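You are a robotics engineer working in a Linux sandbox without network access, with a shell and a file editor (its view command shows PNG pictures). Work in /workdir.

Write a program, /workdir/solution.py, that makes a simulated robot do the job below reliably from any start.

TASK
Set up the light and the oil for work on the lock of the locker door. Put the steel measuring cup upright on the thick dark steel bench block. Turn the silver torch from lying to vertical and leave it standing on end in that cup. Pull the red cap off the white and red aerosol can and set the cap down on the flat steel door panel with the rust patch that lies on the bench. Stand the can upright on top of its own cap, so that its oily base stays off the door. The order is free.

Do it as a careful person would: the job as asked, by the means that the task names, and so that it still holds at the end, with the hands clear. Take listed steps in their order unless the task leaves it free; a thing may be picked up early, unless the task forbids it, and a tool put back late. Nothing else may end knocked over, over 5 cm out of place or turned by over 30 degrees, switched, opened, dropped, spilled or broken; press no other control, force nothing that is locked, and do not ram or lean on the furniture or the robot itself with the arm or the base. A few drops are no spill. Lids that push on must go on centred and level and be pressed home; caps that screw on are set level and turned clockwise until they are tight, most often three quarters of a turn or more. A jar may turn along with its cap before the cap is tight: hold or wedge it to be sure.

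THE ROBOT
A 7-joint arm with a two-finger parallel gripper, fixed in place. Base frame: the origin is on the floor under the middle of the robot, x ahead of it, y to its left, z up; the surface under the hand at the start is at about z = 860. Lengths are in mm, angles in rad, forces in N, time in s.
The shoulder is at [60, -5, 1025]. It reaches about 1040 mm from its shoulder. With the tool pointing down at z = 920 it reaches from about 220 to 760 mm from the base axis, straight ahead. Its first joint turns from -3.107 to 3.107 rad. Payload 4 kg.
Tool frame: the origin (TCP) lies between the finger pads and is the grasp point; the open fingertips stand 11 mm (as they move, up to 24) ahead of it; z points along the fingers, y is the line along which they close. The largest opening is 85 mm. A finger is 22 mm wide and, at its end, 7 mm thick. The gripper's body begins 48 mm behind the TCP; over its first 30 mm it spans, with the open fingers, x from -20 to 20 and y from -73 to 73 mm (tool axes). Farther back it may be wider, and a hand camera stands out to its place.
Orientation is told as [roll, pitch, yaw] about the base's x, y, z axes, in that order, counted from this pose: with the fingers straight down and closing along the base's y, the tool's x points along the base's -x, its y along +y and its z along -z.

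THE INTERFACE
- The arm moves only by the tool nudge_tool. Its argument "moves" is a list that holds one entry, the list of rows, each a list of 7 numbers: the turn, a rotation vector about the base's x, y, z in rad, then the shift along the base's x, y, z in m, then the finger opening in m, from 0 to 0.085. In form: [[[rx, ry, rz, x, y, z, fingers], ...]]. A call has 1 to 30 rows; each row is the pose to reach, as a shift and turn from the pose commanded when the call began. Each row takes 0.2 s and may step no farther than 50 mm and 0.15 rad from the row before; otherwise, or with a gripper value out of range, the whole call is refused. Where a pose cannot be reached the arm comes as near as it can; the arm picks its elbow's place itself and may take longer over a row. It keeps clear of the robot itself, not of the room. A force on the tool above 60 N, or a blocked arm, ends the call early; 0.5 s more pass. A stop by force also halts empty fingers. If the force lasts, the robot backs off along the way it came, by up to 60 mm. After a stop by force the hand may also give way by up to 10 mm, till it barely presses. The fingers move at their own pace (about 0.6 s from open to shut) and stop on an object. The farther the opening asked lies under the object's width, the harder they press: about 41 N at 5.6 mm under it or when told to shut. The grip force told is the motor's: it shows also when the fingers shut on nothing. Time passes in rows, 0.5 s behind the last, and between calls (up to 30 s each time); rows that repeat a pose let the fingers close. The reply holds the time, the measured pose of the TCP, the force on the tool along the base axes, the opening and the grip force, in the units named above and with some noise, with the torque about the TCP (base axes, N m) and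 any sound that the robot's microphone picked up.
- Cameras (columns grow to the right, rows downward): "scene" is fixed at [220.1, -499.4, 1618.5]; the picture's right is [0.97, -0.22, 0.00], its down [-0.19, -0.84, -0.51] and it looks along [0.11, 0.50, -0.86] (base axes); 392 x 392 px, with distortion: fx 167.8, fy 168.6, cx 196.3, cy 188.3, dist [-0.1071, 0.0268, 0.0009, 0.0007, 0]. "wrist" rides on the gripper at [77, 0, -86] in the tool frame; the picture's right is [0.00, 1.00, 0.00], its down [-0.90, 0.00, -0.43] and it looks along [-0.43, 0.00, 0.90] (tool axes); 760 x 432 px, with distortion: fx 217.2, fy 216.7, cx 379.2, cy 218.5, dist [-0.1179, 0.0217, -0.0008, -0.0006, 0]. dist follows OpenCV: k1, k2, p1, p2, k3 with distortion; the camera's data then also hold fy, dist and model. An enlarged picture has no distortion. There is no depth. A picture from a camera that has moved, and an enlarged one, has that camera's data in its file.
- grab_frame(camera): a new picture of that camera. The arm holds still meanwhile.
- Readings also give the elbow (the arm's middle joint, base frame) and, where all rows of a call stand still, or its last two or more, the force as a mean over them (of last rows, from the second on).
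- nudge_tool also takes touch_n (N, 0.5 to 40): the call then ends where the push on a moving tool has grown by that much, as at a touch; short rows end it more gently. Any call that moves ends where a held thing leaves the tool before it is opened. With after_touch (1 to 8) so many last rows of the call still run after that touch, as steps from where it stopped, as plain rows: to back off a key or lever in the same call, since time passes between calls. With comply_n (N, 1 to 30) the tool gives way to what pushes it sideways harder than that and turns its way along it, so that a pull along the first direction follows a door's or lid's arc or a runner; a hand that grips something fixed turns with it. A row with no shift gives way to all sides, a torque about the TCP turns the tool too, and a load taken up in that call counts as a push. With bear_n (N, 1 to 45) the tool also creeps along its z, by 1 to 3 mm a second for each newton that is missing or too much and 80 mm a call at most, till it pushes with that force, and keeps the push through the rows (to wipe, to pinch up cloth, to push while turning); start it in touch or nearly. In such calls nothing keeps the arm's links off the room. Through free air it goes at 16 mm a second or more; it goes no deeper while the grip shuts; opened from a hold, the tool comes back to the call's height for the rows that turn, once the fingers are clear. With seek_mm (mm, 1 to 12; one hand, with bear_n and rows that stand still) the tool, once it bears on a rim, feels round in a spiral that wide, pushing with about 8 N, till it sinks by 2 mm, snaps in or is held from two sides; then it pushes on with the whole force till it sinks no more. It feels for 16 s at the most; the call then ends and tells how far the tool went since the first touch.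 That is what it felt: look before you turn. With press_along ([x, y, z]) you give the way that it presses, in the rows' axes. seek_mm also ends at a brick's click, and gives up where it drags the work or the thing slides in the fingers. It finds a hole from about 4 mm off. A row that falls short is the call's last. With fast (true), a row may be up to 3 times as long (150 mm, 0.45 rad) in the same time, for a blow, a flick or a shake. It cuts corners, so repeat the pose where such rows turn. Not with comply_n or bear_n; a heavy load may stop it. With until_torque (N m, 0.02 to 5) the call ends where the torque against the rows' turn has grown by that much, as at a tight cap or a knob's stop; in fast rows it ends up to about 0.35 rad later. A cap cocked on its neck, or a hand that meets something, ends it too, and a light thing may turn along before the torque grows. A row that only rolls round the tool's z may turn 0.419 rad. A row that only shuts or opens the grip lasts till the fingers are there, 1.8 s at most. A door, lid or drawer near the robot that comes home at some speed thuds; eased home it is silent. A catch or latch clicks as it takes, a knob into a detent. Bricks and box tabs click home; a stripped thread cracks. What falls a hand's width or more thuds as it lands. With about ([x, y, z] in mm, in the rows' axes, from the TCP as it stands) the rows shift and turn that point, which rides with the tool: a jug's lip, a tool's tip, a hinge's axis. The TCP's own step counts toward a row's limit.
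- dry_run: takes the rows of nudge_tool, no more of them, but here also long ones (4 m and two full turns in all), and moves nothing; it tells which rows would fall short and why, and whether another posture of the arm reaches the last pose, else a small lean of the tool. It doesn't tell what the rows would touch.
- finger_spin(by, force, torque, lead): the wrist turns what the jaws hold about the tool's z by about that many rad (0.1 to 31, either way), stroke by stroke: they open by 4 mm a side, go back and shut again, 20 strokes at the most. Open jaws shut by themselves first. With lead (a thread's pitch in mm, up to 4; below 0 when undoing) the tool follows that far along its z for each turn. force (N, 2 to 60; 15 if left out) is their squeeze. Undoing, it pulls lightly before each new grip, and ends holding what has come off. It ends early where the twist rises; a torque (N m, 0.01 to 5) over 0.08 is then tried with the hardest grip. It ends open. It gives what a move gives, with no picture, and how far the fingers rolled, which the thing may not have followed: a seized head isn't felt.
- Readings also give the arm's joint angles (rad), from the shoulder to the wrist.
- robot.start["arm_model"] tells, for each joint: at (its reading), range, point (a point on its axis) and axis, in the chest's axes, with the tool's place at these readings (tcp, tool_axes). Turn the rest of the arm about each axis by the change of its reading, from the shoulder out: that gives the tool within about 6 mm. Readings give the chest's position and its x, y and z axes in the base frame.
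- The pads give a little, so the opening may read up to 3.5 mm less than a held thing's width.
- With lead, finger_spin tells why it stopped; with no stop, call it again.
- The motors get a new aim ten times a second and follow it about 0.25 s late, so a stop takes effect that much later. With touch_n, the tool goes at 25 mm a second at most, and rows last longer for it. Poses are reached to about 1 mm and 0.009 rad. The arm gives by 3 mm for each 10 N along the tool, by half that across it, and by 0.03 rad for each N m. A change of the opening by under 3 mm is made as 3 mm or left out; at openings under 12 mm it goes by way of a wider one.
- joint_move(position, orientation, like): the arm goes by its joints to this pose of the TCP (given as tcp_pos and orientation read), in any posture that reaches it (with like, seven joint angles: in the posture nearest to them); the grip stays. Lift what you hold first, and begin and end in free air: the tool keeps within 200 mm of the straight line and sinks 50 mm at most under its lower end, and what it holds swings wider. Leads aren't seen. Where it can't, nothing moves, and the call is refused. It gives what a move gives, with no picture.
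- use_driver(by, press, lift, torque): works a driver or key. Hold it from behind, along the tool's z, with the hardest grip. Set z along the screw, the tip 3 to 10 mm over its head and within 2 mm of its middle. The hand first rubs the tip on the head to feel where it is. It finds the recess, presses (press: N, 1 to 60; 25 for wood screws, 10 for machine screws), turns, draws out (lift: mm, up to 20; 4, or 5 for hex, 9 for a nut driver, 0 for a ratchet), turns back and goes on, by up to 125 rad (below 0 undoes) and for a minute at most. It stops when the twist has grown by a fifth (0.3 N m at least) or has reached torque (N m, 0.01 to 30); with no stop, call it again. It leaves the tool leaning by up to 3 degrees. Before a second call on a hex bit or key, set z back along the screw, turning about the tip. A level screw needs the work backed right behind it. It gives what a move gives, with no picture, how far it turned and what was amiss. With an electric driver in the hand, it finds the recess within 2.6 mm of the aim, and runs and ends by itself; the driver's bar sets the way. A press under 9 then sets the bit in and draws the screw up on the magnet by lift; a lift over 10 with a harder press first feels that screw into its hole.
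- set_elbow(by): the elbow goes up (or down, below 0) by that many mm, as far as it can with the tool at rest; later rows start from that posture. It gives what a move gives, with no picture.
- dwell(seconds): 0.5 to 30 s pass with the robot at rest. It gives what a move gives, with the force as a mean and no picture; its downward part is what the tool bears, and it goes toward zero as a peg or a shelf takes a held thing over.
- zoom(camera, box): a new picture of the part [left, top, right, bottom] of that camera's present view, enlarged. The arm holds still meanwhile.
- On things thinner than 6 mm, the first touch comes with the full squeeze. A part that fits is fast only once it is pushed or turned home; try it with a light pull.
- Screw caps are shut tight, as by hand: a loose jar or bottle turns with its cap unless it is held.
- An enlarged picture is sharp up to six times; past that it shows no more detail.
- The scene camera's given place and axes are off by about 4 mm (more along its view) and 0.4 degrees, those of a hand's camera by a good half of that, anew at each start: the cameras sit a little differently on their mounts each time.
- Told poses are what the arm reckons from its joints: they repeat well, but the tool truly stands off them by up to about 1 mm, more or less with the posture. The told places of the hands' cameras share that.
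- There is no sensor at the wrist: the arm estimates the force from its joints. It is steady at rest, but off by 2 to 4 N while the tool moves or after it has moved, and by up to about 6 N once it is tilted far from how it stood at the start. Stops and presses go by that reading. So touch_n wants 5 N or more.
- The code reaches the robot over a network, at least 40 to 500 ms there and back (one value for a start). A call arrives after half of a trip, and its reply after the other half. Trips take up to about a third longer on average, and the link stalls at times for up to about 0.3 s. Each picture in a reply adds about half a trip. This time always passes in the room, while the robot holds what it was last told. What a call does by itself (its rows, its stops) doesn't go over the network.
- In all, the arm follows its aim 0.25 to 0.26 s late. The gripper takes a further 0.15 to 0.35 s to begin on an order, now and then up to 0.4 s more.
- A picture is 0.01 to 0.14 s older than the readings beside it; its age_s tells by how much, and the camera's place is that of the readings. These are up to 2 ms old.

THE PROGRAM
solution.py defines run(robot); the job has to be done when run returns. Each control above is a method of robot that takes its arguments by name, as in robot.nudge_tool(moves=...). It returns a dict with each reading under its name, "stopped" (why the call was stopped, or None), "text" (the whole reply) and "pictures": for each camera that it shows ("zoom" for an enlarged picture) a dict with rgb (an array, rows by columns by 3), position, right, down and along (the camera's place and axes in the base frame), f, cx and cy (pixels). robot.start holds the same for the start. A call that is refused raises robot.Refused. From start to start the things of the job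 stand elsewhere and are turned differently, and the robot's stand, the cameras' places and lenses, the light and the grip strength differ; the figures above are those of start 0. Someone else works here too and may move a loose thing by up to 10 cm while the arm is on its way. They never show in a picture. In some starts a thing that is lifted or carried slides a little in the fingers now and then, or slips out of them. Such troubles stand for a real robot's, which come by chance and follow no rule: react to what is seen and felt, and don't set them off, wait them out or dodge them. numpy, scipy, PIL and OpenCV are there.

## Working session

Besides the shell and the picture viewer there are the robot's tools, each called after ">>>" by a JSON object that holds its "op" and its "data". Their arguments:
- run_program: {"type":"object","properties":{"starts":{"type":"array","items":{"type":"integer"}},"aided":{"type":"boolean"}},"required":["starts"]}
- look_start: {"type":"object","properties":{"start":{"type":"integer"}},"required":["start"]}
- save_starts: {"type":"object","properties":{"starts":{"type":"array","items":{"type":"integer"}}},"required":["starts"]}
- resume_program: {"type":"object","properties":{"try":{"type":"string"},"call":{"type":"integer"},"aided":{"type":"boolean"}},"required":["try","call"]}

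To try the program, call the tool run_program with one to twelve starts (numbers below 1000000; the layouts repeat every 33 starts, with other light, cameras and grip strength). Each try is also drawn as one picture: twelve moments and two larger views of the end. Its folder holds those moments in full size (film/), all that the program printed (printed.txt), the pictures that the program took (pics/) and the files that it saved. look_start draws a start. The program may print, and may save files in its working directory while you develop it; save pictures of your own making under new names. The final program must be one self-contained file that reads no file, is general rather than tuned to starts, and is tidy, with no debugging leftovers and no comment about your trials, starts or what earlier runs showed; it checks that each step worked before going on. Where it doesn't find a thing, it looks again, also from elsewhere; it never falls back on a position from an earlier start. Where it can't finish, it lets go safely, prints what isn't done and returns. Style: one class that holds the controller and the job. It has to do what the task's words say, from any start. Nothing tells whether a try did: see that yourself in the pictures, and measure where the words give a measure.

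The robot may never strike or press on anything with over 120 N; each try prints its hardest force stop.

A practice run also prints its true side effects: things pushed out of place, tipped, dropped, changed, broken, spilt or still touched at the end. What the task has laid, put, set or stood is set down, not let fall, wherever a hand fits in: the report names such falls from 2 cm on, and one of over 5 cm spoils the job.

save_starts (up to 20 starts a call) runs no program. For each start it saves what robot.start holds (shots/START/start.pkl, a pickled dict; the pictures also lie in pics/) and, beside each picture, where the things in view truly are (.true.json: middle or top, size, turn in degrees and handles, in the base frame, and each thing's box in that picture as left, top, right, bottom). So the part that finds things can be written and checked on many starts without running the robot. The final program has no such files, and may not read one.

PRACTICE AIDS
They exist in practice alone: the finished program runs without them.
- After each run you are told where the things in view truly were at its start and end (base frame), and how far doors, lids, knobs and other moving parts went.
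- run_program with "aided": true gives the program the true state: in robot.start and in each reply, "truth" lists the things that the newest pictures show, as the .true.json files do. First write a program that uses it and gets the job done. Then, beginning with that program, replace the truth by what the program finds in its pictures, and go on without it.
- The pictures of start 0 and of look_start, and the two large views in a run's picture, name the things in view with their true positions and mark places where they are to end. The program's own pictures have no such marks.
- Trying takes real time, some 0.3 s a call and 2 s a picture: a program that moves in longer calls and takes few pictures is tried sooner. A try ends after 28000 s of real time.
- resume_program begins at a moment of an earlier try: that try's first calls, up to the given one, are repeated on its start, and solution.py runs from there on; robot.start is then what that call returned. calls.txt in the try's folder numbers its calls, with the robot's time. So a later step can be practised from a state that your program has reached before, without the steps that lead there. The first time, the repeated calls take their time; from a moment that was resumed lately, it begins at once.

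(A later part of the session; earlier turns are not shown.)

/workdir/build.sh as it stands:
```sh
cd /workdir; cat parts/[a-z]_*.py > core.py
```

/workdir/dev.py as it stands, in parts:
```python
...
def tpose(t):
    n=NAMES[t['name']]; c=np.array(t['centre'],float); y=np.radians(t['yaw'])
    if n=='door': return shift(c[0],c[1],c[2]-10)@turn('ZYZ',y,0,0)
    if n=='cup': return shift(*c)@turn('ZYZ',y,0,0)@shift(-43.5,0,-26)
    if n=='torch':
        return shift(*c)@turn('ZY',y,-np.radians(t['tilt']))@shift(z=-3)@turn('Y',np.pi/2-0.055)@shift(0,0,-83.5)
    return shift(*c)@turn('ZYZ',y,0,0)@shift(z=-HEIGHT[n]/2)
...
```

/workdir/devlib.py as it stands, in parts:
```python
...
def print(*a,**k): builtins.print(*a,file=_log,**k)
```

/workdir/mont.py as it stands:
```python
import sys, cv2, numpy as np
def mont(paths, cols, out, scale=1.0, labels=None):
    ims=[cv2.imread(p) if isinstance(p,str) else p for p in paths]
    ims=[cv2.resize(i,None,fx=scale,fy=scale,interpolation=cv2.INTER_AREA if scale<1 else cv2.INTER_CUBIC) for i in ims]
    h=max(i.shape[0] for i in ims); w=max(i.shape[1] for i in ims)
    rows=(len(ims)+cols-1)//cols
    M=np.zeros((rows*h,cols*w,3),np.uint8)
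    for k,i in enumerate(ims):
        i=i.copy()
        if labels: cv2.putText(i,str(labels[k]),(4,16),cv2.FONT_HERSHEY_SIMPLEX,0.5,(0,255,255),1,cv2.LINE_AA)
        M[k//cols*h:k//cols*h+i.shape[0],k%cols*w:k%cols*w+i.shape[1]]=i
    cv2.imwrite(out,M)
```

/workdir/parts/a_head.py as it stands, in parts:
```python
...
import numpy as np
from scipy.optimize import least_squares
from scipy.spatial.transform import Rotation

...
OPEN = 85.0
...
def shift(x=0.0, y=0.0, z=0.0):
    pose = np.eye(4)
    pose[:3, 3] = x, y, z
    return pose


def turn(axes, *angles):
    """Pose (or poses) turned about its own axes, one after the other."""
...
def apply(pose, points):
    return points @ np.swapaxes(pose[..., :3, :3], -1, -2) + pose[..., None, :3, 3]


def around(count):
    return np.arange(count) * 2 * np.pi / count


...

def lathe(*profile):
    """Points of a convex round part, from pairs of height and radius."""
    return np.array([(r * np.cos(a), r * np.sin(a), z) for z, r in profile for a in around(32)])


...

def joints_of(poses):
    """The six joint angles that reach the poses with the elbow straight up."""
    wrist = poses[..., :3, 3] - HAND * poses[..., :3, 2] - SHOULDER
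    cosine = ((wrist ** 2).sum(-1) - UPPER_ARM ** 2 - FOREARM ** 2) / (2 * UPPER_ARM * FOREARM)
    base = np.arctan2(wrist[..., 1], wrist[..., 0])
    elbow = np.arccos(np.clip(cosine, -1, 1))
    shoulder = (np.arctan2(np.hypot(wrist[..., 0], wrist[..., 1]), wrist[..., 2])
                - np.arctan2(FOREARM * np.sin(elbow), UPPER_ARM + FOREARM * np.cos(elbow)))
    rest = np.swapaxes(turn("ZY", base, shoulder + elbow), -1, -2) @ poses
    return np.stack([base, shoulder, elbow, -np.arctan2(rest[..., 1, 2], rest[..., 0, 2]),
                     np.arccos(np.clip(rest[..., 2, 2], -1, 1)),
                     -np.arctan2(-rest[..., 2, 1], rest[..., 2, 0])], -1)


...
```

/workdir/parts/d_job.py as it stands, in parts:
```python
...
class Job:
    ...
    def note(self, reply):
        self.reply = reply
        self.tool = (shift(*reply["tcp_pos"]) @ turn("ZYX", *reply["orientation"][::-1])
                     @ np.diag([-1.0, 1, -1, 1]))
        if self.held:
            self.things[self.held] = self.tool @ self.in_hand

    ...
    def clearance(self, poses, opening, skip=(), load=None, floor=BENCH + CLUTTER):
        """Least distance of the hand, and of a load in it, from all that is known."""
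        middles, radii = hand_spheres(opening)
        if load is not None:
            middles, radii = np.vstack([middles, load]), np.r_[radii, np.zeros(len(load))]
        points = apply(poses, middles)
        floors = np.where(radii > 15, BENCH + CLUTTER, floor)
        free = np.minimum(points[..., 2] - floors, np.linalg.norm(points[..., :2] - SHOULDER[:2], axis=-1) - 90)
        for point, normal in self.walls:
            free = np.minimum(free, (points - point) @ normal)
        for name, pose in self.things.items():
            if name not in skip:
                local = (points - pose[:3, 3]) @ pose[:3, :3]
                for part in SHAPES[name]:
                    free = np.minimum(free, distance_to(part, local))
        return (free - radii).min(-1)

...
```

```bash
cd /workdir; cat > ev.sh <<'E'
# events in the logs of a run
for d in runs/$1_start*; do echo "== $d"; grep -hE "${2:-MOVED|SLID|FOREARM|heard|FAILED|Trouble|left the tool|out of reach}" $d/log.txt | sed -E 's/ q \[[^]]*\]//; s/stopped in row//' | cut -c1-${3:-170}; done
E
sh ev.sh 017; echo; grep -v zoom runs/017_start3/log.txt | sed -n '6,22p' | sed -E 's/ q \[[^]]*\]//' | cut -c1-170
```

```text
== runs/017_start1
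23 t32 go pull_cap fingers [503, 237, 1006.7] F [-2, 1, 5] w 65.3 21  | cap in hand [ 0.  1. -8.] y73 t0 heard: pop
38 t47 go put fingers [502, 539, 898.0] F [0, 0, 2] w 85.2 0   MOVED cap [-1, 0, -3] dy0 t0
74 t91 go take fingers [649, 113, 906.1] F [-1, 0, 5] w 5.5 19   MOVED cup [2, 0, -1] dy1 t3
87 t111 go put fingers [208, 507, 955.9] F [0, 0, 1] w 34.1 0   MOVED cup [-2, -3, 1] dy0 t0
== runs/017_start10
17 t32 go take fingers [274, 192, 1007.3] F [1, 0, 1] w 65.9 40   heard: pop
48 t69 go put travel [243, 575, 1057.3] F [-1, 2, -6] w 65.1 39  | can in hand [-24.  -0.  19.] y80 t1 SLID [-4. -0.  0.]
68 t92 go take fingers [403, 40, 905.7] F [-1, 1, 5] w 5.1 38   MOVED cup [-1, 1, 0] dy1 t3
80 t104 go put fingers [281, 359, 956.8] F [1, 1, -1] w 34.0 0   MOVED cup [0, -2, 0] dy0 t0
== runs/017_start2
17 t22 go take fingers [408, 253, 1007.3] F [1, -2, 3] w 66.0 35   heard: pop
68 t75 go take fingers [472, 214, 905.0] F [-1, -3, 6] w 4.4 32   MOVED cup [2, 2, 0] dy2 t3
80 t89 go put fingers [130, 510, 955.8] F [0, -2, 0] w 34.0 0   MOVED cup [1, -3, 1] dy1 t0
== runs/017_start3
23 t42 go pull_cap fingers [438, 222, 1004.7] F [0, -1, -2] w 65.9 29  | cap in hand [ 1. -0. -8.] y25 t0 heard: pop
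24 t44 go pull_cap straight [438, 223, 1050.2] F [1, 0, -4] w 65.9 29  | cap in hand [ 0.  0. -8.] y25 t0 MOVED can [0, 1, 45] dy0 t1
27 t46 go put straight [438, 223, 1064.4] F [0, 0, -4] w 65.9 28  | cap in hand [ 1.  0. -9.] y25 t0 MOVED can [0, 0, 15] dy0 t1
28 zoom scene | cap in hand [  1.   0. -10.] y25 t0 MOVED can [0, 2, -37] dy0 t1
29 zoom wrist | cap in hand [  1.   0. -10.] y25 t0 MOVED cup [16, -8, -4] dy17 t31 MOVED can [30, -119, -59] dy-13 t83
FAILED Traceback (most recent call last):
    raise Trouble(f"there is no way to set the {name} down")
core.Trouble: there is no way to set the cap down
== runs/017_start5
20 t45 go pull_cap fingers [415, 216, 1007.2] F [-3, -3, 3] w 65.2 32  | cap in hand [ 1. -0. -7.] y3 t0 heard: pop
51 t95 go put travel [315, 505, 1058.5] F [-1, -2, -2] w 65.2 32  | can in hand [-24.  -0.  22.] y63 t5 SLID [-4. -0.  3.]
59 t106 go put fingers [465, 504, 1042.2] F [-1, -2, 3] w 85.2 0   MOVED can [5, 0, -3] dy0 t0
71 t126 go take fingers [506, 182, 905.0] F [-1, -1, 6] w 4.8 30   MOVED cup [0, 0, 0] dy1 t3
75 t137 go put travel [242, 436, 1081.7] F [0, 0, -2] w 4.3 29  | cup in hand [-10.  75.  27.] y34 t5 SLID [ 1. -1.  5.]
84 t149 go put fingers [165, 458, 961.1] F [-1, -2, -1] w 34.0 0   MOVED cup [0, -2, 1] dy0 t0
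107 t198 go put straight [180, 487, 1004.8] F [1, -1, 0] w 28.1 30  7: the force  | torch in hand [-8. -1.  6.] y131 t87 SLID [-4. -0.  0.]
FAILED ~~~~~~~~~~~~~^^^^^^^^^^^^^^^^^^^^^^^^^^^^^^^^^^^^
== runs/017_start6
17 t27 go take fingers [316, 350, 1007.0] F [-1, 0, 2] w 65.3 29   heard: pop
68 t95 go take fingers [535, 331, 905.6] F [-1, 0, 7] w 5.6 27   MOVED cup [2, 2, -1] dy0 t4
81 t114 go put fingers [177, 465, 955.0] F [-1, -1, 1] w 33.9 0   MOVED cup [-2, -2, 1] dy0 t0
== runs/017_start8
23 t40 go pull_cap fingers [446, -52, 1005.5] F [1, -2, 5] w 66.1 27  | cap in hand [-0. -0. -9.] y74 t0 heard: pop
38 t55 go put fingers [756, 42, 896.4] F [2, 0, 0] w 85.1 0   MOVED cap [1, -1, -3] dy0 t0
86 t110 go put fingers [583, 288, 955.7] F [1, 2, 2] w 33.9 0   MOVED cup [0, -2, 0] dy0 t0
== runs/017_start9
20 t29 go pull_cap fingers [448, 359, 1006.6] F [-1, -1, 4] w 66.0 44  | cap in hand [ 0. -0. -7.] y138 t0 heard: pop
71 t90 go take fingers [477, 216, 905.5] F [-1, 0, 8] w 5.6 43   MOVED cup [0, 0, -1] dy0 t3
84 t108 go put fingers [171, 343, 956.8] F [0, 0, 0] w 34.0 0   MOVED cup [-1, -3, 1] dy0 t0

13 t30 go take straight [438, 223, 1006.5] F [0, -2, 1] w 85.3 0  
16 t31 go take straight [438, 223, 1006.5] F [-1, -2, 0] w 85.3 0  
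17 t33 go take fingers [437, 223, 1006.5] F [-1, -2, 0] w 65.9 29  
18 t35 go pull_cap fingers [437, 223, 1006.5] F [-1, -2, 0] w 74.8 0  | cap in hand [ 1. -0. -7.] y25 t0
19 t36 go pull_cap straight [438, 224, 1005.6] F [-1, -1, 1] w 74.8 0  | cap in hand [-0. -0. -7.] y25 t0
20 t38 go pull_cap fingers [438, 223, 1005.8] F [0, 0, 4] w 65.9 29  | cap in hand [ 1.  1. -7.] y25 t0
21 t39 go pull_cap fingers [438, 223, 1005.3] F [0, 0, 0] w 74.1 0  | cap in hand [ 1.  0. -8.] y25 t0
22 t40 go pull_cap straight [438, 223, 1004.5] F [0, -1, -1] w 74.1 0  | cap in hand [ 1.  0. -9.] y25 t0
23 t42 go pull_cap fingers [438, 222, 1004.7] F [0, -1, -2] w 65.9 29  | cap in hand [ 1. -0. -8.] y25 t0 heard: pop
24 t44 go pull_cap straight [438, 223, 1050.2] F [1, 0, -4] w 65.9 29  | cap in hand [ 0.  0. -8.] y25 t0 MOVED can [0, 1, 45] dy0 t1
27 t46 go put straight [438, 223, 1064.4] F [0, 0, -4] w 65.9 28  | cap in hand [ 1.  0. -9.] y25 t0 MOVED can [0, 0, 15] dy0 t1
FAILED Traceback (most recent call last):
  File "/workdir/dev.py", line 63, in go
    try: job.run()
         ~~~~~~~^^
  File "/workdir/core.py", line 426, in run
    self.put(name, below)
```

```bash
cd /workdir && cat > vw.py <<'E'
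import pickle,cv2,sys,glob,numpy as np
sys.path.insert(0,'/workdir')
from mont import mont
def load(run):
    V=pickle.load(open(f'/workdir/runs/{run}/views.pkl','rb'))
    for v in V: v['rgb']=cv2.imdecode(v['rgb'],1); v['wrist']=v['rgb'].shape[1]>500
    return V
if __name__=='__main__':
    V=[v for v in load(sys.argv[1]) if v['kind']=='zoom' and v['wrist']==(sys.argv[2]=='w')]
    a,b=int(sys.argv[3]),int(sys.argv[4]); V=V[a:b]
    mont([v['rgb'][...,::-1] for v in V],int(sys.argv[5]),'/workdir/v/a.png',float(sys.argv[6]),['%d %s'%(v['call'],v['held'] or '') for v in V])
E
python vw.py 017_start5 w 1 30 4 0.52
```

```text
(no output)
```

View /workdir/v/a.png

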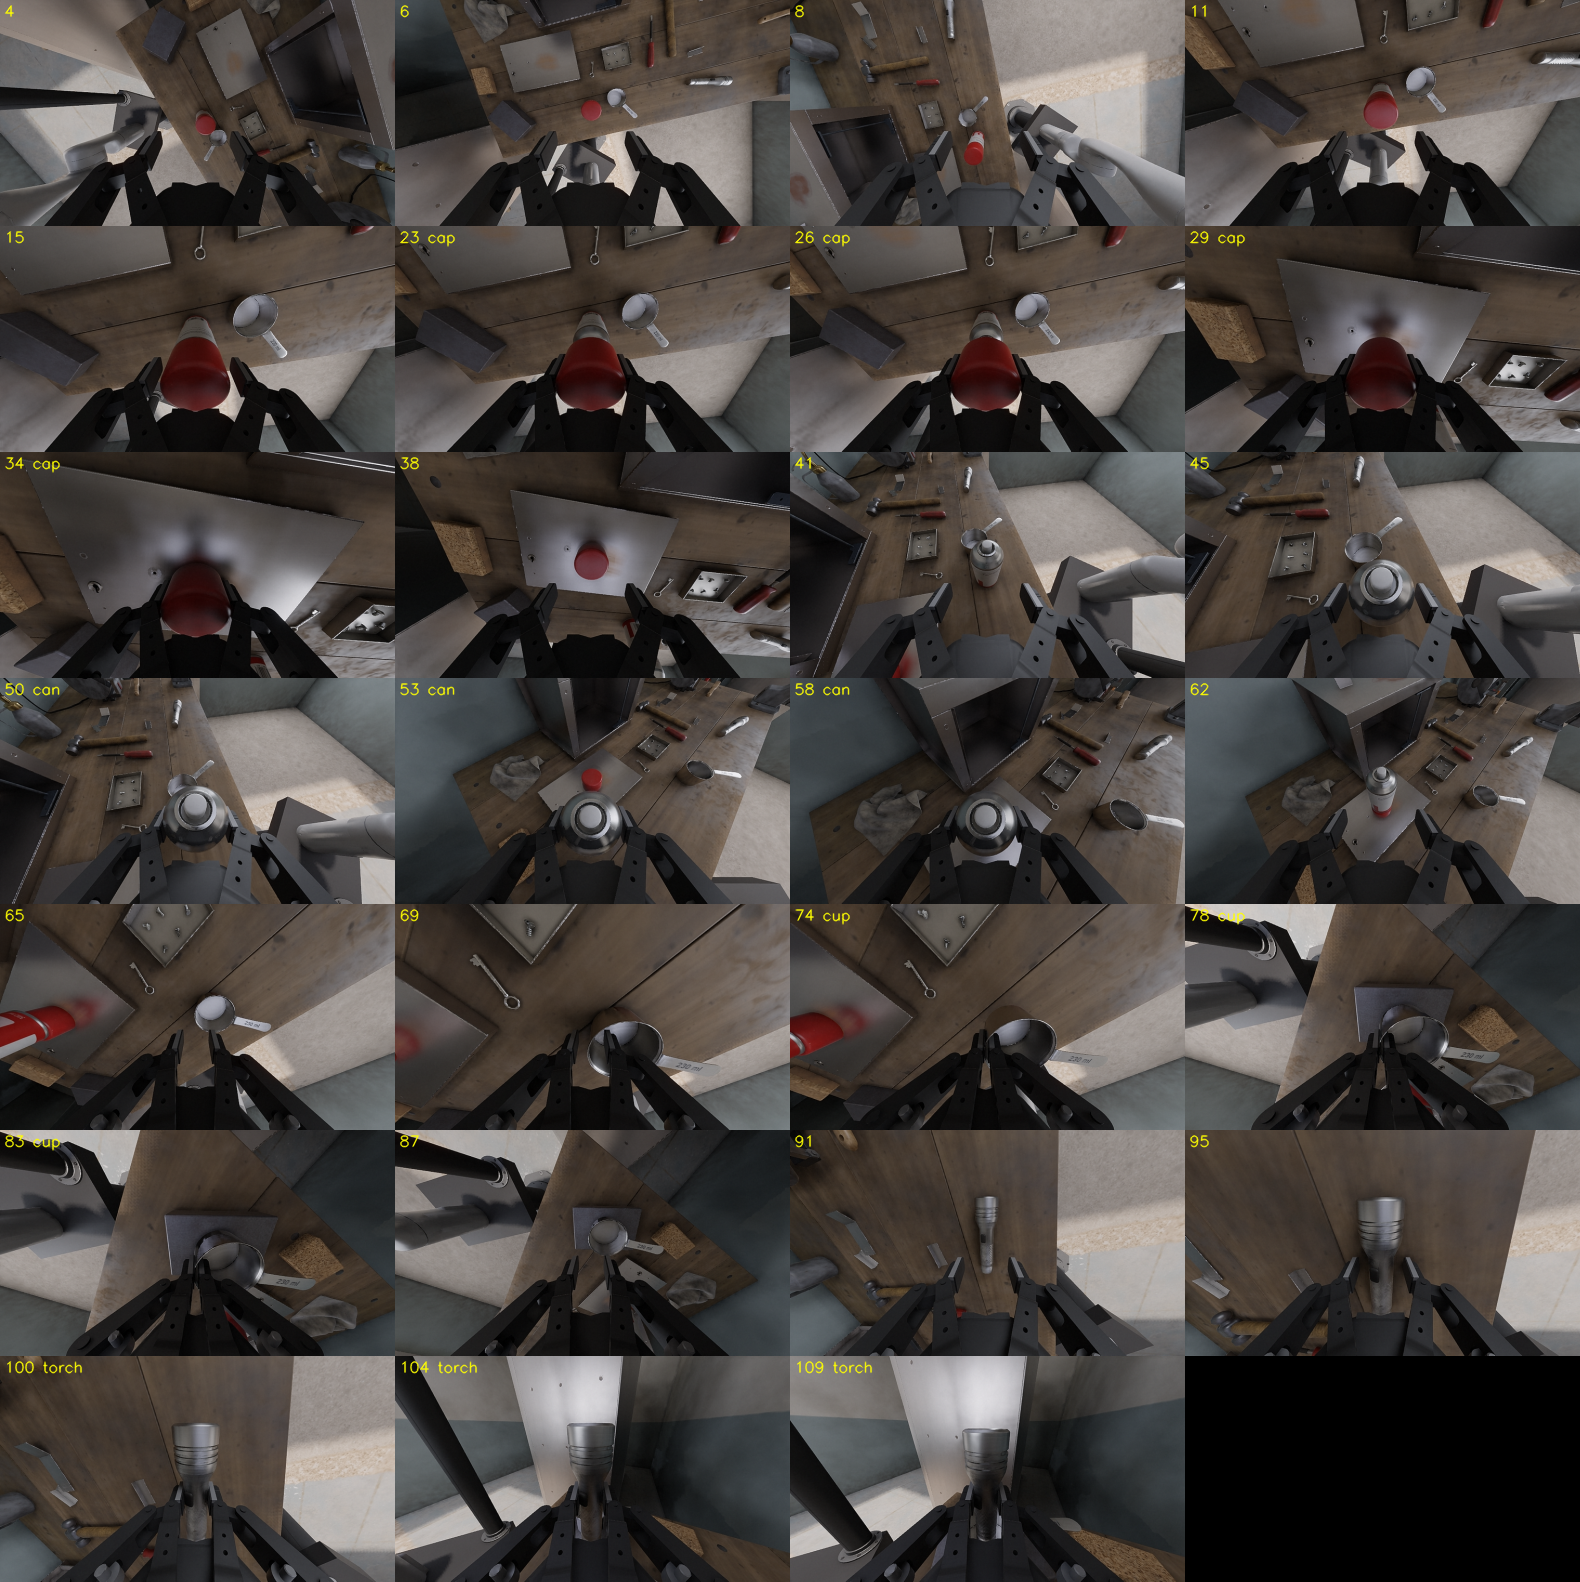

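```bash
cd /workdir && cat > prof.py <<'E'
from vw import *
import os; os.chdir('/tmp')
from dev import *
def side(v,T,h,w=50,sc=4):
    # picture rectified on the plane through the thing's axis that faces the camera
    ax=T[:3,2]; d=T[:3,3]+ax*h/2-v['position']; e=np.cross(d,ax); e/=np.linalg.norm(e)
    a,b=np.meshgrid(np.arange(-w,w,1/sc),np.arange(h+15,-15,-1/sc))
    P=T[:3,3]+a[...,None]*e+b[...,None]*ax-v['position']
    z=P@v['along']; im=cv2.remap(v['rgb'][...,::-1],(v['cx']+v['f']*(P@v['right'])/z).astype('f4'),(v['cy']+v['f']*(P@v['down'])/z).astype('f4'),cv2.INTER_CUBIC)
    im=(255*(im/255.)**0.7).astype('u1').copy()
    for g in range(0,int(h)+10,10): cv2.line(im,(0,int((h+15-g)*sc)),(14 if g%50 else 30,int((h+15-g)*sc)),(0,255,0))
    for g in range(-40,41,10): cv2.line(im,(int((g+w)*sc),0),(int((g+w)*sc),14 if g else 30),(0,255,0))
    print(v['call'],'view angle to axis',np.degrees(np.arccos(abs(d@ax)/np.linalg.norm(d))).round(),'mm/px',(np.linalg.norm(d)/v['f']).round(2))
    return im
if __name__=='__main__':
  ims=[]
  for run in ('017_start9','017_start10','017_start1'):
    V=load(run); W=[v for v in V if v['wrist'] and 'torch' in v['truth']]
    v=[v for v in W if v['held']!='torch' and v['truth']['torch']['tilt']<5][-2]; ims.append(side(v,tpose(v['truth']['torch']),167,35))
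  for run in ('017_start10','017_start6','017_start8','017_start1'):
    V=load(run); S=[v for v in V if not v['wrist'] and v['kind']=='zoom' and 'can' in v['truth'] and v['held'] in('can',None) and v['truth']['cap']['centre'][2]<950] if 0 else [v for v in V if not v['wrist'] and v['kind']=='zoom' and 'can' in v['truth'] and 'cap' in v['truth'] and v['truth']['cap']['centre'][2]<950]
    v=S[2]; ims.append(side(v,tpose(v['truth']['can']),167,45))
  cv2.imwrite('/workdir/v/a.png',np.hstack(ims[:6]))
E
python prof.py
```

```text
90 view angle to axis 56.0 mm/px 1.12
86 view angle to axis 44.0 mm/px 1.11
94 view angle to axis 86.0 mm/px 1.1
37 view angle to axis 34.0 mm/px 1.24
37 view angle to axis 31.0 mm/px 1.25
43 view angle to axis 41.0 mm/px 1.27
43 view angle to axis 44.0 mm/px 1.21
```

View /workdir/v/a.png

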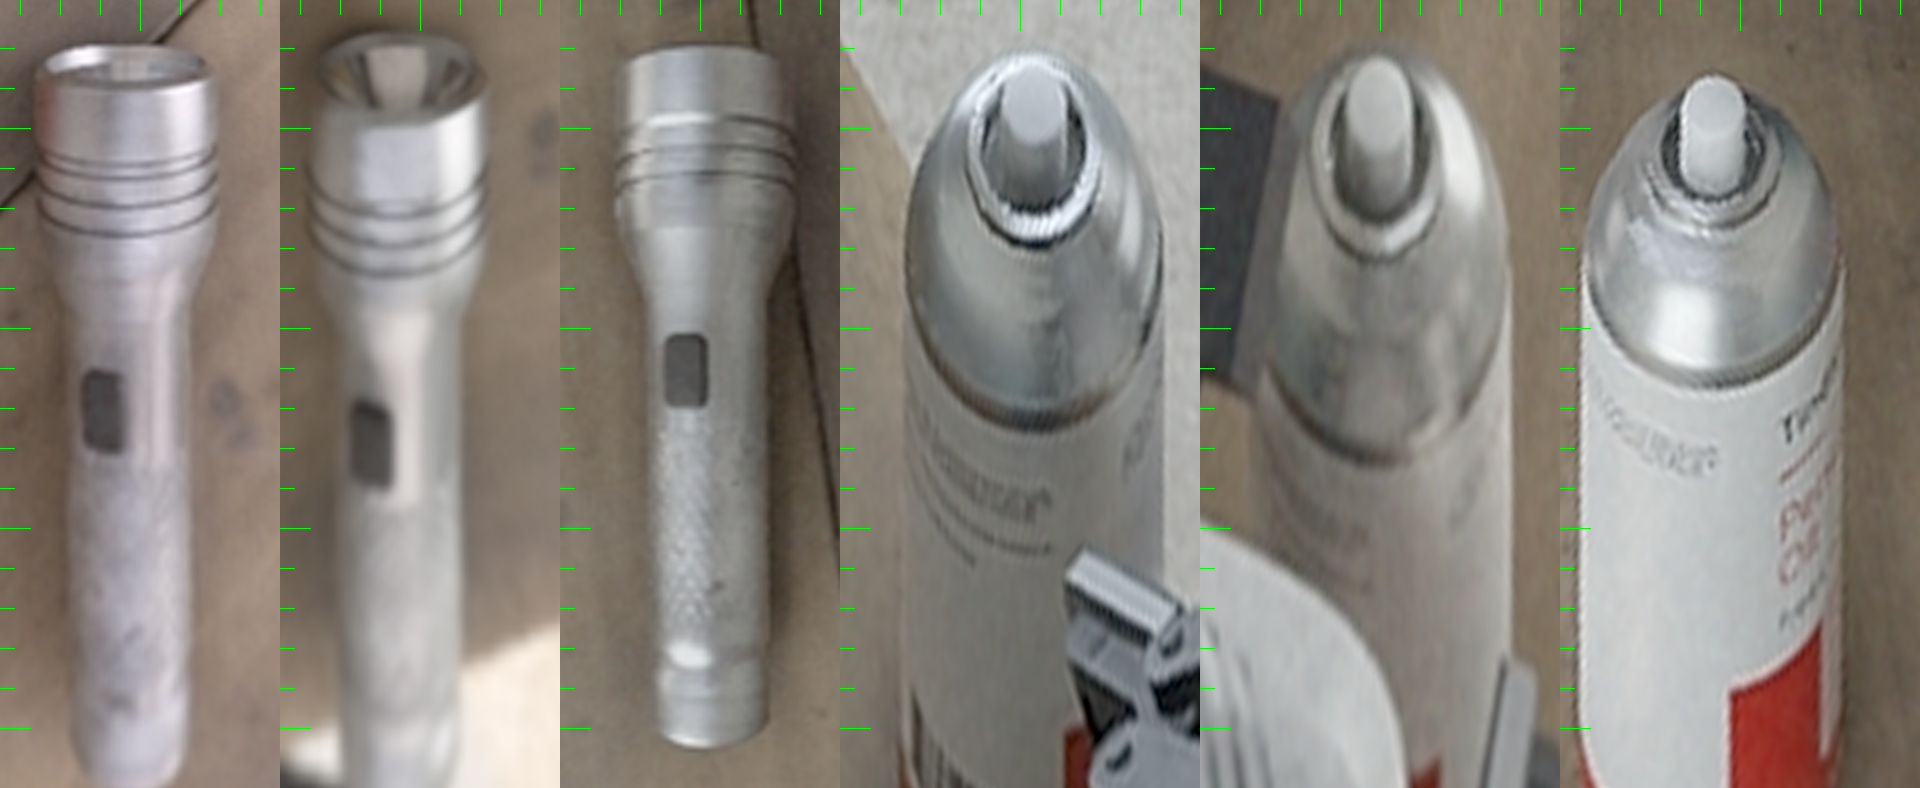

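```bash
cd /workdir && python - <<'E'
s=open('parts/a_head.py').read()
a=s.index('def lathe('); b=s.index('def joints_of')
s=s[:a]+s[b:]
s=s.replace('from scipy.optimize import least_squares\n','from scipy.ndimage import gaussian_filter1d\n')
s=s.replace('''def around(count)''','''def twisted(twist):
    """The pose that is shifted by the first three numbers and turned by the last three."""
    return shift(*twist[:3]) @ turn("XYZ", *twist[3:])


def around(count)''')
open('parts/a_head.py','w').write(s)
E
cat > parts/b_shapes.py <<'E'


def lathe(*profile):
    """A convex round part, from pairs of height and radius. One pair gives a ring."""
    return np.array([(r * np.cos(a), r * np.sin(a), z) for z, r in profile for a in around(48)])


def box(xs, ys, zs):
    return np.array([(x, y, z) for x in xs for y in ys for z in zs], float)


# Each thing is a list of convex parts, with its origin in the middle of its base.
SHAPES = {
    "cap": [lathe((0, 33), (43, 33), (46, 30))],
    "can": [lathe((0, 32.5), (122, 32.5), (132, 28), (142, 17)), lathe((122, 32.5)),
            lathe((138, 16), (146, 16)), lathe((140, 8), (161, 8)), lathe((161, 8))],
    "cup": [lathe((0, 35), (52, 39)), lathe((52, 39)), box((30, 126), (-8.5, 8.5), (50, 51))],
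    "torch": [lathe((0, 13.5), (18, 14.5), (115, 14.5)), lathe((95, 11.5), (122, 21.5), (167, 21.5)),
              lathe((135, 21.5)), lathe((142, 21.5)), lathe((149, 21.5))],
    "block": [box((-80, 80), (-55, 55), (0, 50)), box((-80, 80), (-55, 55), (50,))],
    "door": [box((-153.5, 153.5), (-100.5, 100.5), (0, 20))],
}
POINTS = {name: np.vstack(parts) for name, parts in SHAPES.items()}
HEIGHT = {name: points[:, 2].max() for name, points in POINTS.items()}
CAP_SEAT = 130.0    # height of the cap's edge on the can
CUP_FLOOR = 5.0


def hand_spheres(opening):
    """Middles and radii of spheres that fill the hand, in the tool frame."""
    half = opening / 2
    tip = 24.0 - 13.0 * (opening / OPEN) ** 2.5
    side = [(x, half + 3.5, tip - back, 4.5) for x in (-7, 0, 7) for back in (4, 11)]
    side += [(x, half + 5, tip - back, 7) for x in (-5, 5) for back in (20, 30)]
    side += [(0, half + 12, tip - 44, 15), (0, 12 + 0.7 * half, -48, 20), (0, 32 + 0.65 * half, -62, 19),
             (87, 25, -106, 28), (58, 24, -165, 34)]
    middle = [(0, 0, -76, 30), (-40, 0, -92, 16), (-40, 0, -108, 16), (87, 0, -106, 28)]
    middle += [(0, 0, z, 48) for z in (-125, -170, -215, -260, -310)]
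    spheres = np.array(middle + side + [(x, -y, z, r) for x, y, z, r in side], float)
    return spheres[:, :3], spheres[:, 3]


def distance_to(name, pose, points):
    """Distance of points from a thing; below zero inside it."""
    local = (points - pose[:3, 3]) @ pose[:3, :3]
    distance = np.inf
    for part in SHAPES[name]:
        low, high = part.min(0), part.max(0)
        if high[2] == low[2]:
            continue
        outside = np.abs(local - (low + high) / 2) - (high - low) / 2
        if len(part) > 8:
            radius = np.interp(local[..., 2], part[::48, 2], part[::48, 0])
            outside = np.stack([np.hypot(local[..., 0], local[..., 1]) - radius, outside[..., 2]], -1)
        distance = np.minimum(distance, np.linalg.norm(np.maximum(outside, 0), axis=-1)
                              + np.minimum(outside.max(-1), 0))
    return distance


def hidden(eye, points, spheres, things):
    """Which points are hidden from the eye by spheres or things."""
    length = np.linalg.norm(points - eye, axis=-1, keepdims=True)
    rays = (points - eye) / length
    middles, radii = spheres[0] - eye, spheres[1]
    reach = (middles ** 2).sum(-1) - radii ** 2
    ahead = rays @ middles.T
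    blocked = ((ahead ** 2 > reach) & (ahead > 0) & (ahead < length + radii / 2) & (reach > 300)).any(-1)
    for name, pose in things.items():
        way = points[..., None, :] - rays[..., None, :] * (length * np.geomspace(0.004, 0.9, 48))[..., None]
        blocked |= distance_to(name, pose, way).min(-1) < -0.7
    return blocked


def options(pairs):
    """Poses and their costs as two arrays."""
    poses, costs = zip(*pairs)
    return np.array(poses), np.array(costs, float)
E
cat > parts/c_see.py <<'E'


OFFSETS = np.arange(-26, 26.1, 0.5)     # where edges are sought across an outline, in pixels
FLAT = np.array([1, 1, 0, 0, 0, 0.015])  # how a thing may move on a level surface


def make_view(picture, camera, spheres):
    """An undistorted picture, made ready for finding colours and edges."""
    rgb = cv2.GaussianBlur(picture["rgb"].astype(np.float32), (0, 0), 0.9)
    colour = rgb @ np.array([[1 / 3, 1.5, 0.75], [1 / 3, -1.5, 0.75], [1 / 3, 0, -1.5]], np.float32)
    bright = colour[..., :1] + 12
    level = cv2.GaussianBlur(bright, (0, 0), 5)[..., None]
    slopes = [cv2.Sobel(colour, -1, *way, scale=1 / 8) / level for way in ((1, 0), (0, 1))]
    pose = shift(*picture["position"])
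    pose[:3, :3] = Rotation.from_matrix(np.c_[picture["right"], picture["down"], picture["along"]]).as_matrix()
    return {"camera": camera, "told": pose, "pose": pose, "spheres": spheres, "f": picture["f"],
            "middle": np.array([picture["cx"], picture["cy"]]), "size": np.array(rgb.shape[1::-1]),
            "colour": colour, "slopes": slopes,
            "tint": np.dstack([rgb[..., 0] - rgb[..., 1], rgb[..., 0] - rgb[..., 2]]) / bright,
            "grain": 0.008 + 1.5 * np.median(np.linalg.norm(slopes[0], axis=-1))}


def project(view, points):
    """Pixels and depths of points, and which of them lie inside the picture."""
    local = (points - view["pose"][:3, 3]) @ view["pose"][:3, :3]
    depth = np.maximum(local[..., 2], 10)
    pixels = view["middle"] + view["f"] * local[..., :2] / depth[..., None]
    return pixels, depth, (depth > 10) & ((pixels > 3) & (pixels < view["size"] - 4)).all(-1)


def sample(image, pixels):
    return cv2.remap(image, pixels.astype(np.float32), None, cv2.INTER_LINEAR, borderMode=cv2.BORDER_REPLICATE)


def outline(view, name, things):
    """Visible points on a thing's outline, with the outward direction of each in the picture."""
    points, normals = [np.zeros((0, 3))], [np.zeros((0, 2))]
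    for part in SHAPES[name]:
        corners = apply(things[name], part)
        pixels, depth, _ = project(view, corners)
        if depth.min() <= 10:
            corners, pixels = corners[depth > 10], pixels[depth > 10]
        if len(corners) < 3:
            continue
        hull = cv2.convexHull(pixels.astype(np.float32), returnPoints=False)[:, 0]
        hull = np.r_[hull, hull[0]]
        sides = np.diff(pixels[hull], axis=0)
        lengths = np.linalg.norm(sides, axis=1) + 1e-9
        ends = np.r_[0, np.cumsum(lengths)]
        marks = np.arange(0, ends[-1], np.clip(ends[-1] / 100, 2.5, 12))
        side = np.searchsorted(ends, marks, "right") - 1
        points.append(np.stack([np.interp(marks, ends, column) for column in corners[hull].T], -1))
        normals.append(sides[side, ::-1] * (1, -1) / lengths[side, None])
    points, normals = np.vstack(points), np.vstack(normals)
    seen = project(view, points)[2]
    seen[seen] = ~hidden(view["pose"][:3, 3], points[seen], view["spheres"], things)
    return points[seen], normals[seen]


def edges(view, name, points, normals):
    """For each outline point, how clear an edge lies at each offset across the outline."""
    pixels, depth, _ = project(view, points)
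    spots = pixels[:, None] + normals[:, None] * OFFSETS[:, None]
    dx, dy = (sample(slope, spots) for slope in view["slopes"])
    nx, ny = normals.T[:, :, None, None]
    across, along = dx * nx + dy * ny, dy * nx - dx * ny
    if name == "cap":
        across, along = np.minimum(across[..., 1:2], 0) / 2, along[..., 1:2] / 2
    across, along = (across ** 2).sum(-1), (along ** 2).sum(-1)
    clear = np.maximum(across - along, 0) / (across + along + view["grain"] ** 2)
    steep = gaussian_filter1d(across, 1.0)
    clear[:, 1:-1] *= (steep[:, 1:-1] >= steep[:, 2:]) & (steep[:, 1:-1] > steep[:, :-2])
    clear[:, [0, -1]] = 0
    slant = -((pixels - view["middle"]) * normals).sum(-1) / view["f"]
    pull = np.c_[normals, slant] @ view["pose"][:3, :3].T * (view["f"] / depth)[:, None]
    return clear, pull


def leverage(frame, points, pull):
    """How far outline points move across the outline for each shift and turn of a frame."""
    return np.hstack([pull @ frame[:3, :3], np.cross(points - frame[:3, 3], pull) @ frame[:3, :3]])


def agreement(clear, moves, width):
    """How well each outline point lies on an edge, once moved by so many pixels."""
    near = np.exp(-0.5 * ((OFFSETS[:, None] - OFFSETS) / width) ** 2)
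    table = np.minimum(clear @ near, clear.max(-1, keepdims=True))
    columns = np.clip(np.rint((moves - OFFSETS[0]) * 2).astype(int), 0, len(OFFSETS) - 1)
    return table[np.arange(len(clear)), columns]


def settle(effect, clear, search):
    """The mix of motions that best lays an outline on edges; effect tells what each one does."""
    mix = np.zeros(effect.shape[1])
    random = np.random.default_rng(0)
    for scale, width in ((1.0, 2.0), (0.4, 1.5), (0.15, 1.0))[:3 * search]:
        trials = mix + scale * random.normal(size=(1500, len(mix))) * random.random((1500, 1)) * 1.6
        mix = trials[np.argmax(agreement(clear, trials @ effect.T, width).mean(-1) - 0.004 * (trials ** 2).sum(-1))]
    for width in (1.5, 1.5, 1.2, 1.2, 1.0, 1.0, 1.0, 1.0):
        weights = clear * np.exp(-0.5 * ((OFFSETS - (effect @ mix)[:, None]) / width) ** 2)
        total = weights.sum(-1) + 1e-9
        trust = effect.T * total / (total + 0.2) / 4
        mix = np.linalg.solve(trust @ effect + np.eye(len(mix)), trust @ (weights @ OFFSETS / total))
    return mix


def fit(views, name, things, spread, frame=None):
    """Fits a thing's pose to the edges in the views.

    spread tells how far it may shift along and turn about the axes of the frame. Gives the pose,
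    the share of the outline that lies on edges and the number of outline points seen.
    """
    pose = things[name]
    if frame is None:
        frame = shift(*apply(pose, POINTS[name]).mean(0))
    for search in (True, True, False):
        effects, clears = [], []
        for view in views:
            points, normals = outline(view, name, {**things, name: pose})
            if len(points):
                clear, pull = edges(view, name, points, normals)
                effects.append(leverage(frame, points, pull) * spread)
                clears.append(clear)
        if sum(map(len, clears)) < 15:
            return pose, 0.0, 0
        effect, clear = np.vstack(effects), np.vstack(clears)
        mix = settle(effect, clear, search)
        pose = frame @ twisted(mix * spread) @ np.linalg.inv(frame) @ pose
        spread = spread * 0.6
    return pose, agreement(clear, effect @ mix, 1.0).mean(), len(clear)


def calibrate(views, things, loose):
    """Fits a camera's mounting error, and the places of the loose things, to its views."""
    things, mount = dict(things), np.linalg.inv(views[0]["told"]) @ views[0]["pose"]
    spread = np.array([2.5, 2.5, 2.5, 0.005, 0.005, 0.005]) * (1 if views[0]["camera"] == "wrist" else 2)
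    for search in (not loose, False, False, False):
        effects, clears = [], []
        frames = {name: shift(*things[name][:3, 3]) for name in things}
        for view in views:
            view["pose"] = view["told"] @ mount
            for name in things:
                points, normals = outline(view, name, things)
                if len(points):
                    clear, pull = edges(view, name, points, normals)
                    own = leverage(frames[name], points, pull) * 5 * FLAT
                    effects.append(np.hstack([-leverage(view["pose"], points, pull) * spread]
                                             + [own * (other == name) for other in loose]))
                    clears.append(clear)
        if not effects:
            break
        mix = settle(np.vstack(effects), np.vstack(clears), search).reshape(-1, 6)
        mount = mount @ twisted(mix[0] * spread)
        for name, own in zip(loose, mix[1:]):
            things[name] = frames[name] @ twisted(own * 5 * FLAT) @ np.linalg.inv(frames[name]) @ things[name]
    return mount, things


def candidates(views, name, rest, middle, reach, count=4):
    """Likely poses of a thing that rests as given, found in a plan of the bench at its height."""
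    cell = 3.0 if reach < 300 else 4.0
    corners = apply(rest, POINTS[name])
    height = corners[:, 2].max() if abs(rest[2, 2]) > 0.7 else corners[:, 2].mean()
    height -= 35 * (name == "can" and rest[2, 2] > 0.7)
    half = int(np.abs(corners[:, :2]).max() * 1.25 / cell) + 6
    steps = np.arange(-int(reach / cell) - half, int(reach / cell) + half + 1) * cell
    grid = np.stack(np.broadcast_arrays(middle[0] + steps, middle[1] + steps[:, None], height), -1)
    plan, weight = 0.0, 0.2
    for view in views:
        pixels, _, seen = project(view, grid)
        seen[seen] = ~hidden(view["pose"][:3, 3], grid[seen], view["spheres"], {})
        colour, tint = sample(view["colour"], pixels), sample(view["tint"], pixels)
        dx, dy = (cv2.Sobel(colour, -1, *way, scale=1 / 8) / (colour[..., :1] + 12) for way in ((1, 0), (0, 1)))
        total = (dx ** 2 + dy ** 2).sum(-1) + 0.06 ** 2
        own = (tint[..., 0] - 0.4) / 0.4 if name == "cap" else (0.36 - tint[..., 1]) / 0.26
        plan = plan + seen[..., None] * np.dstack([(dx ** 2 - dy ** 2).sum(-1) / total,
                                                   (2 * dx * dy).sum(-1) / total, np.clip(own, 0, 1) - 0.5])
        weight = weight + seen[..., None]
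    plan = (plan / weight).astype(np.float32)
    yaws = around(1 if name in ("cap", "can") and abs(rest[2, 2]) > 0.7 else 48)
    scores = []
    for yaw in yaws[:24] if name in ("block", "door") else yaws:
        mask = np.zeros((2 * half + 1,) * 2, np.uint8)
        for part in SHAPES[name]:
            flat = (apply(turn("Z", yaw) @ rest, part)[:, :2] / cell + half) * 16
            cv2.fillConvexPoly(mask, cv2.convexHull(flat.astype(np.int32)), 1, shift=4)
        ring = cv2.dilate(mask, cv2.getStructuringElement(cv2.MORPH_ELLIPSE, (9, 9))) - mask
        dy, dx = np.gradient(cv2.GaussianBlur(mask.astype(np.float32), (0, 0), 0.8))
        steep = np.hypot(dx, dy) + 1e-9
        kernels = ((dx ** 2 - dy ** 2) / steep / steep.sum(), 2 * dx * dy / steep / steep.sum(),
                   0.7 * (mask / mask.sum() - ring / ring.sum()))
        scores.append(sum(cv2.filter2D(plan[..., i], -1, kernel) for i, kernel in enumerate(kernels)))
    scores = np.array(scores)[:, half:-half, half:-half]
    grid, found = grid[half:-half, half:-half], []
    for _ in range(count):
        index, row, column = np.unravel_index(scores.argmax(), scores.shape)
        found.append((scores.max(), shift(*grid[row, column, :2]) @ turn("Z", yaws[index]) @ rest))
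        similar = np.cos(yaws[:len(scores)] - yaws[index]) > (0 if name in ("cup", "torch") else -2)
        scores[similar[:, None, None] & (np.linalg.norm(grid - grid[row, column], axis=-1) < 45)] = -9
    return found
E
python - <<'E'
s=open('/workdir/parts/d_job.py').read()
s=s.replace('''                local = (points - pose[:3, 3]) @ pose[:3, :3]
                for part in SHAPES[name]:
                    free = np.minimum(free, distance_to(part, local))
''','''                free = np.minimum(free, distance_to(name, pose, points))
''')
open('/workdir/parts/d_job.py','w').write(s)
E
sh build.sh
cat > pv.py <<'E'
from vw import *
import os,time; os.chdir('/tmp')
from dev import *
def toolof(r): return shift(*r['tcp_pos'])@turn('ZYX',*r['orientation'][::-1])@np.diag([-1.,1,-1,1])
def mk(v):
    T=toolof(v['reading']); m,r=hand_spheres(v['reading']['width'])
    w=make_view(v,'wrist' if v['wrist'] else 'scene',(apply(T,m),r)); w['rgb']=v['rgb']; w['tool']=T; return w
def draw(w,things,names=None,sc=1):
    im=cv2.resize((255*(w['rgb'][...,::-1]/255.)**0.7).astype('u1'),None,fx=sc,fy=sc,interpolation=cv2.INTER_CUBIC)
    for n in names or things:
        p,nr=outline(w,n,things)
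        if not len(p): continue
        c,_=edges(w,n,p,nr); a=agreement(c,np.zeros(len(p)),1.0)
        for (u,v),g in zip(project(w,p)[0],a): cv2.circle(im,(int((u+.5)*sc),int((v+.5)*sc)),0 if sc<2 else 1,(0,255,0) if g>.4 else (255,0,255),-1)
    return im
def err(n,T,t):
    G=tpose(t); mid=np.array([0,0,HEIGHT[n]/2,1]); d=(T@mid-G@mid)[:3]
    if n in('cap','can','torch'): a=np.degrees(np.arccos(np.clip(T[:3,2]@G[:3,2],-1,1)))
    else:
        a=np.degrees(np.arctan2(T[1,0],T[0,0])-np.arctan2(G[1,0],G[0,0])); p=360 if n=='cup' else 180; a=(a+p/2)%p-p/2
    return d,a
REST={'cap':shift(z=990),'cup':shift(z=860),'block':shift(z=860),'door':shift(z=860),'torch':shift(z=874.4)@turn('Y',np.pi/2-0.055)}
def survey(V,verbose=False):
    S=[v for v in V if v['wrist'] and v['kind']=='zoom'][1:4]; W=[mk(v) for v in S]; truth={}
    for v in S: truth.update(v['truth'])
    things={}; out=[]
    for n in ('cap','door','block','cup','torch'):
        C=candidates(W,n,REST[n],(450,100),750); R=[]
        for sc,T in C:
            T,sup,cnt=fit(W,n,{**things,n:T},6*FLAT); R.append((sc+sup,sc,sup,cnt,T))
        R.sort(key=lambda r:-r[0]); things[n]=R[0][-1]
        if n=='cap': things['can']=things[n]@shift(z=-130)
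        d,a=err(n,things[n],truth[n])
        out.append('%s %.2f/%.2f (%.2f/%.2f)%s'%(n,*R[0][1:3],*R[1][1:3],' WRONG' if np.abs(d).max()>10 or abs(a)>10 else ''))
    can=things.pop('can')
    mount,things=calibrate(W,things,list(things)); things['can']=things['cap']@shift(z=-130)
    if verbose:
        print(*out); print('    mount',mount[:3,3].round(1),np.degrees(Rotation.from_matrix(mount[:3,:3]).as_rotvec()).round(2),*['%s %s %.0f'%(n,err(n,T,truth[n])[0][:2].round(1),err(n,T,truth[n])[1]) for n,T in things.items() if n!='can'])
    return W,things,mount
if __name__=='__main__':
    ims=[]
    for run in sys.argv[1:]:
        t=time.time(); W,things,mount=survey(load(run),True); print('   ',run,'%.1fs'%(time.time()-t))
        ims=[draw(w,things,sc=2)[:640,200:1300] for w in W]
    mont(ims,2,'/workdir/v/a.png',0.8)
E
python pv.py 017_start{1,2,3,5,6,8,9,10}
```

```text
Traceback (most recent call last):
  File "/workdir/pv.py", line 43, in <module>
    t=time.time(); W,things,mount=survey(load(run),True); print('   ',run,'%.1fs'%(time.time()-t))
                                  ~~~~~~^^^^^^^^^^^^^^^^
  File "/workdir/pv.py", line 36, in survey
    mount,things=calibrate(W,things,list(things)); things['can']=things['cap']@shift(z=-130)
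                 ~~~~~~~~~^^^^^^^^^^^^^^^^^^^^^^^
  File "/workdir/core.py", line 305, in calibrate
    points, normals = outline(view, name, things)
                      ~~~~~~~^^^^^^^^^^^^^^^^^^^^
  File "/workdir/core.py", line 215, in outline
    normals.append(sides[side, ::-1] * (1, -1) / lengths[side, None])
                   ~~~~~^^^^^^^^^^^^
IndexError: index 6 is out of bounds for axis 0 with size 6
```

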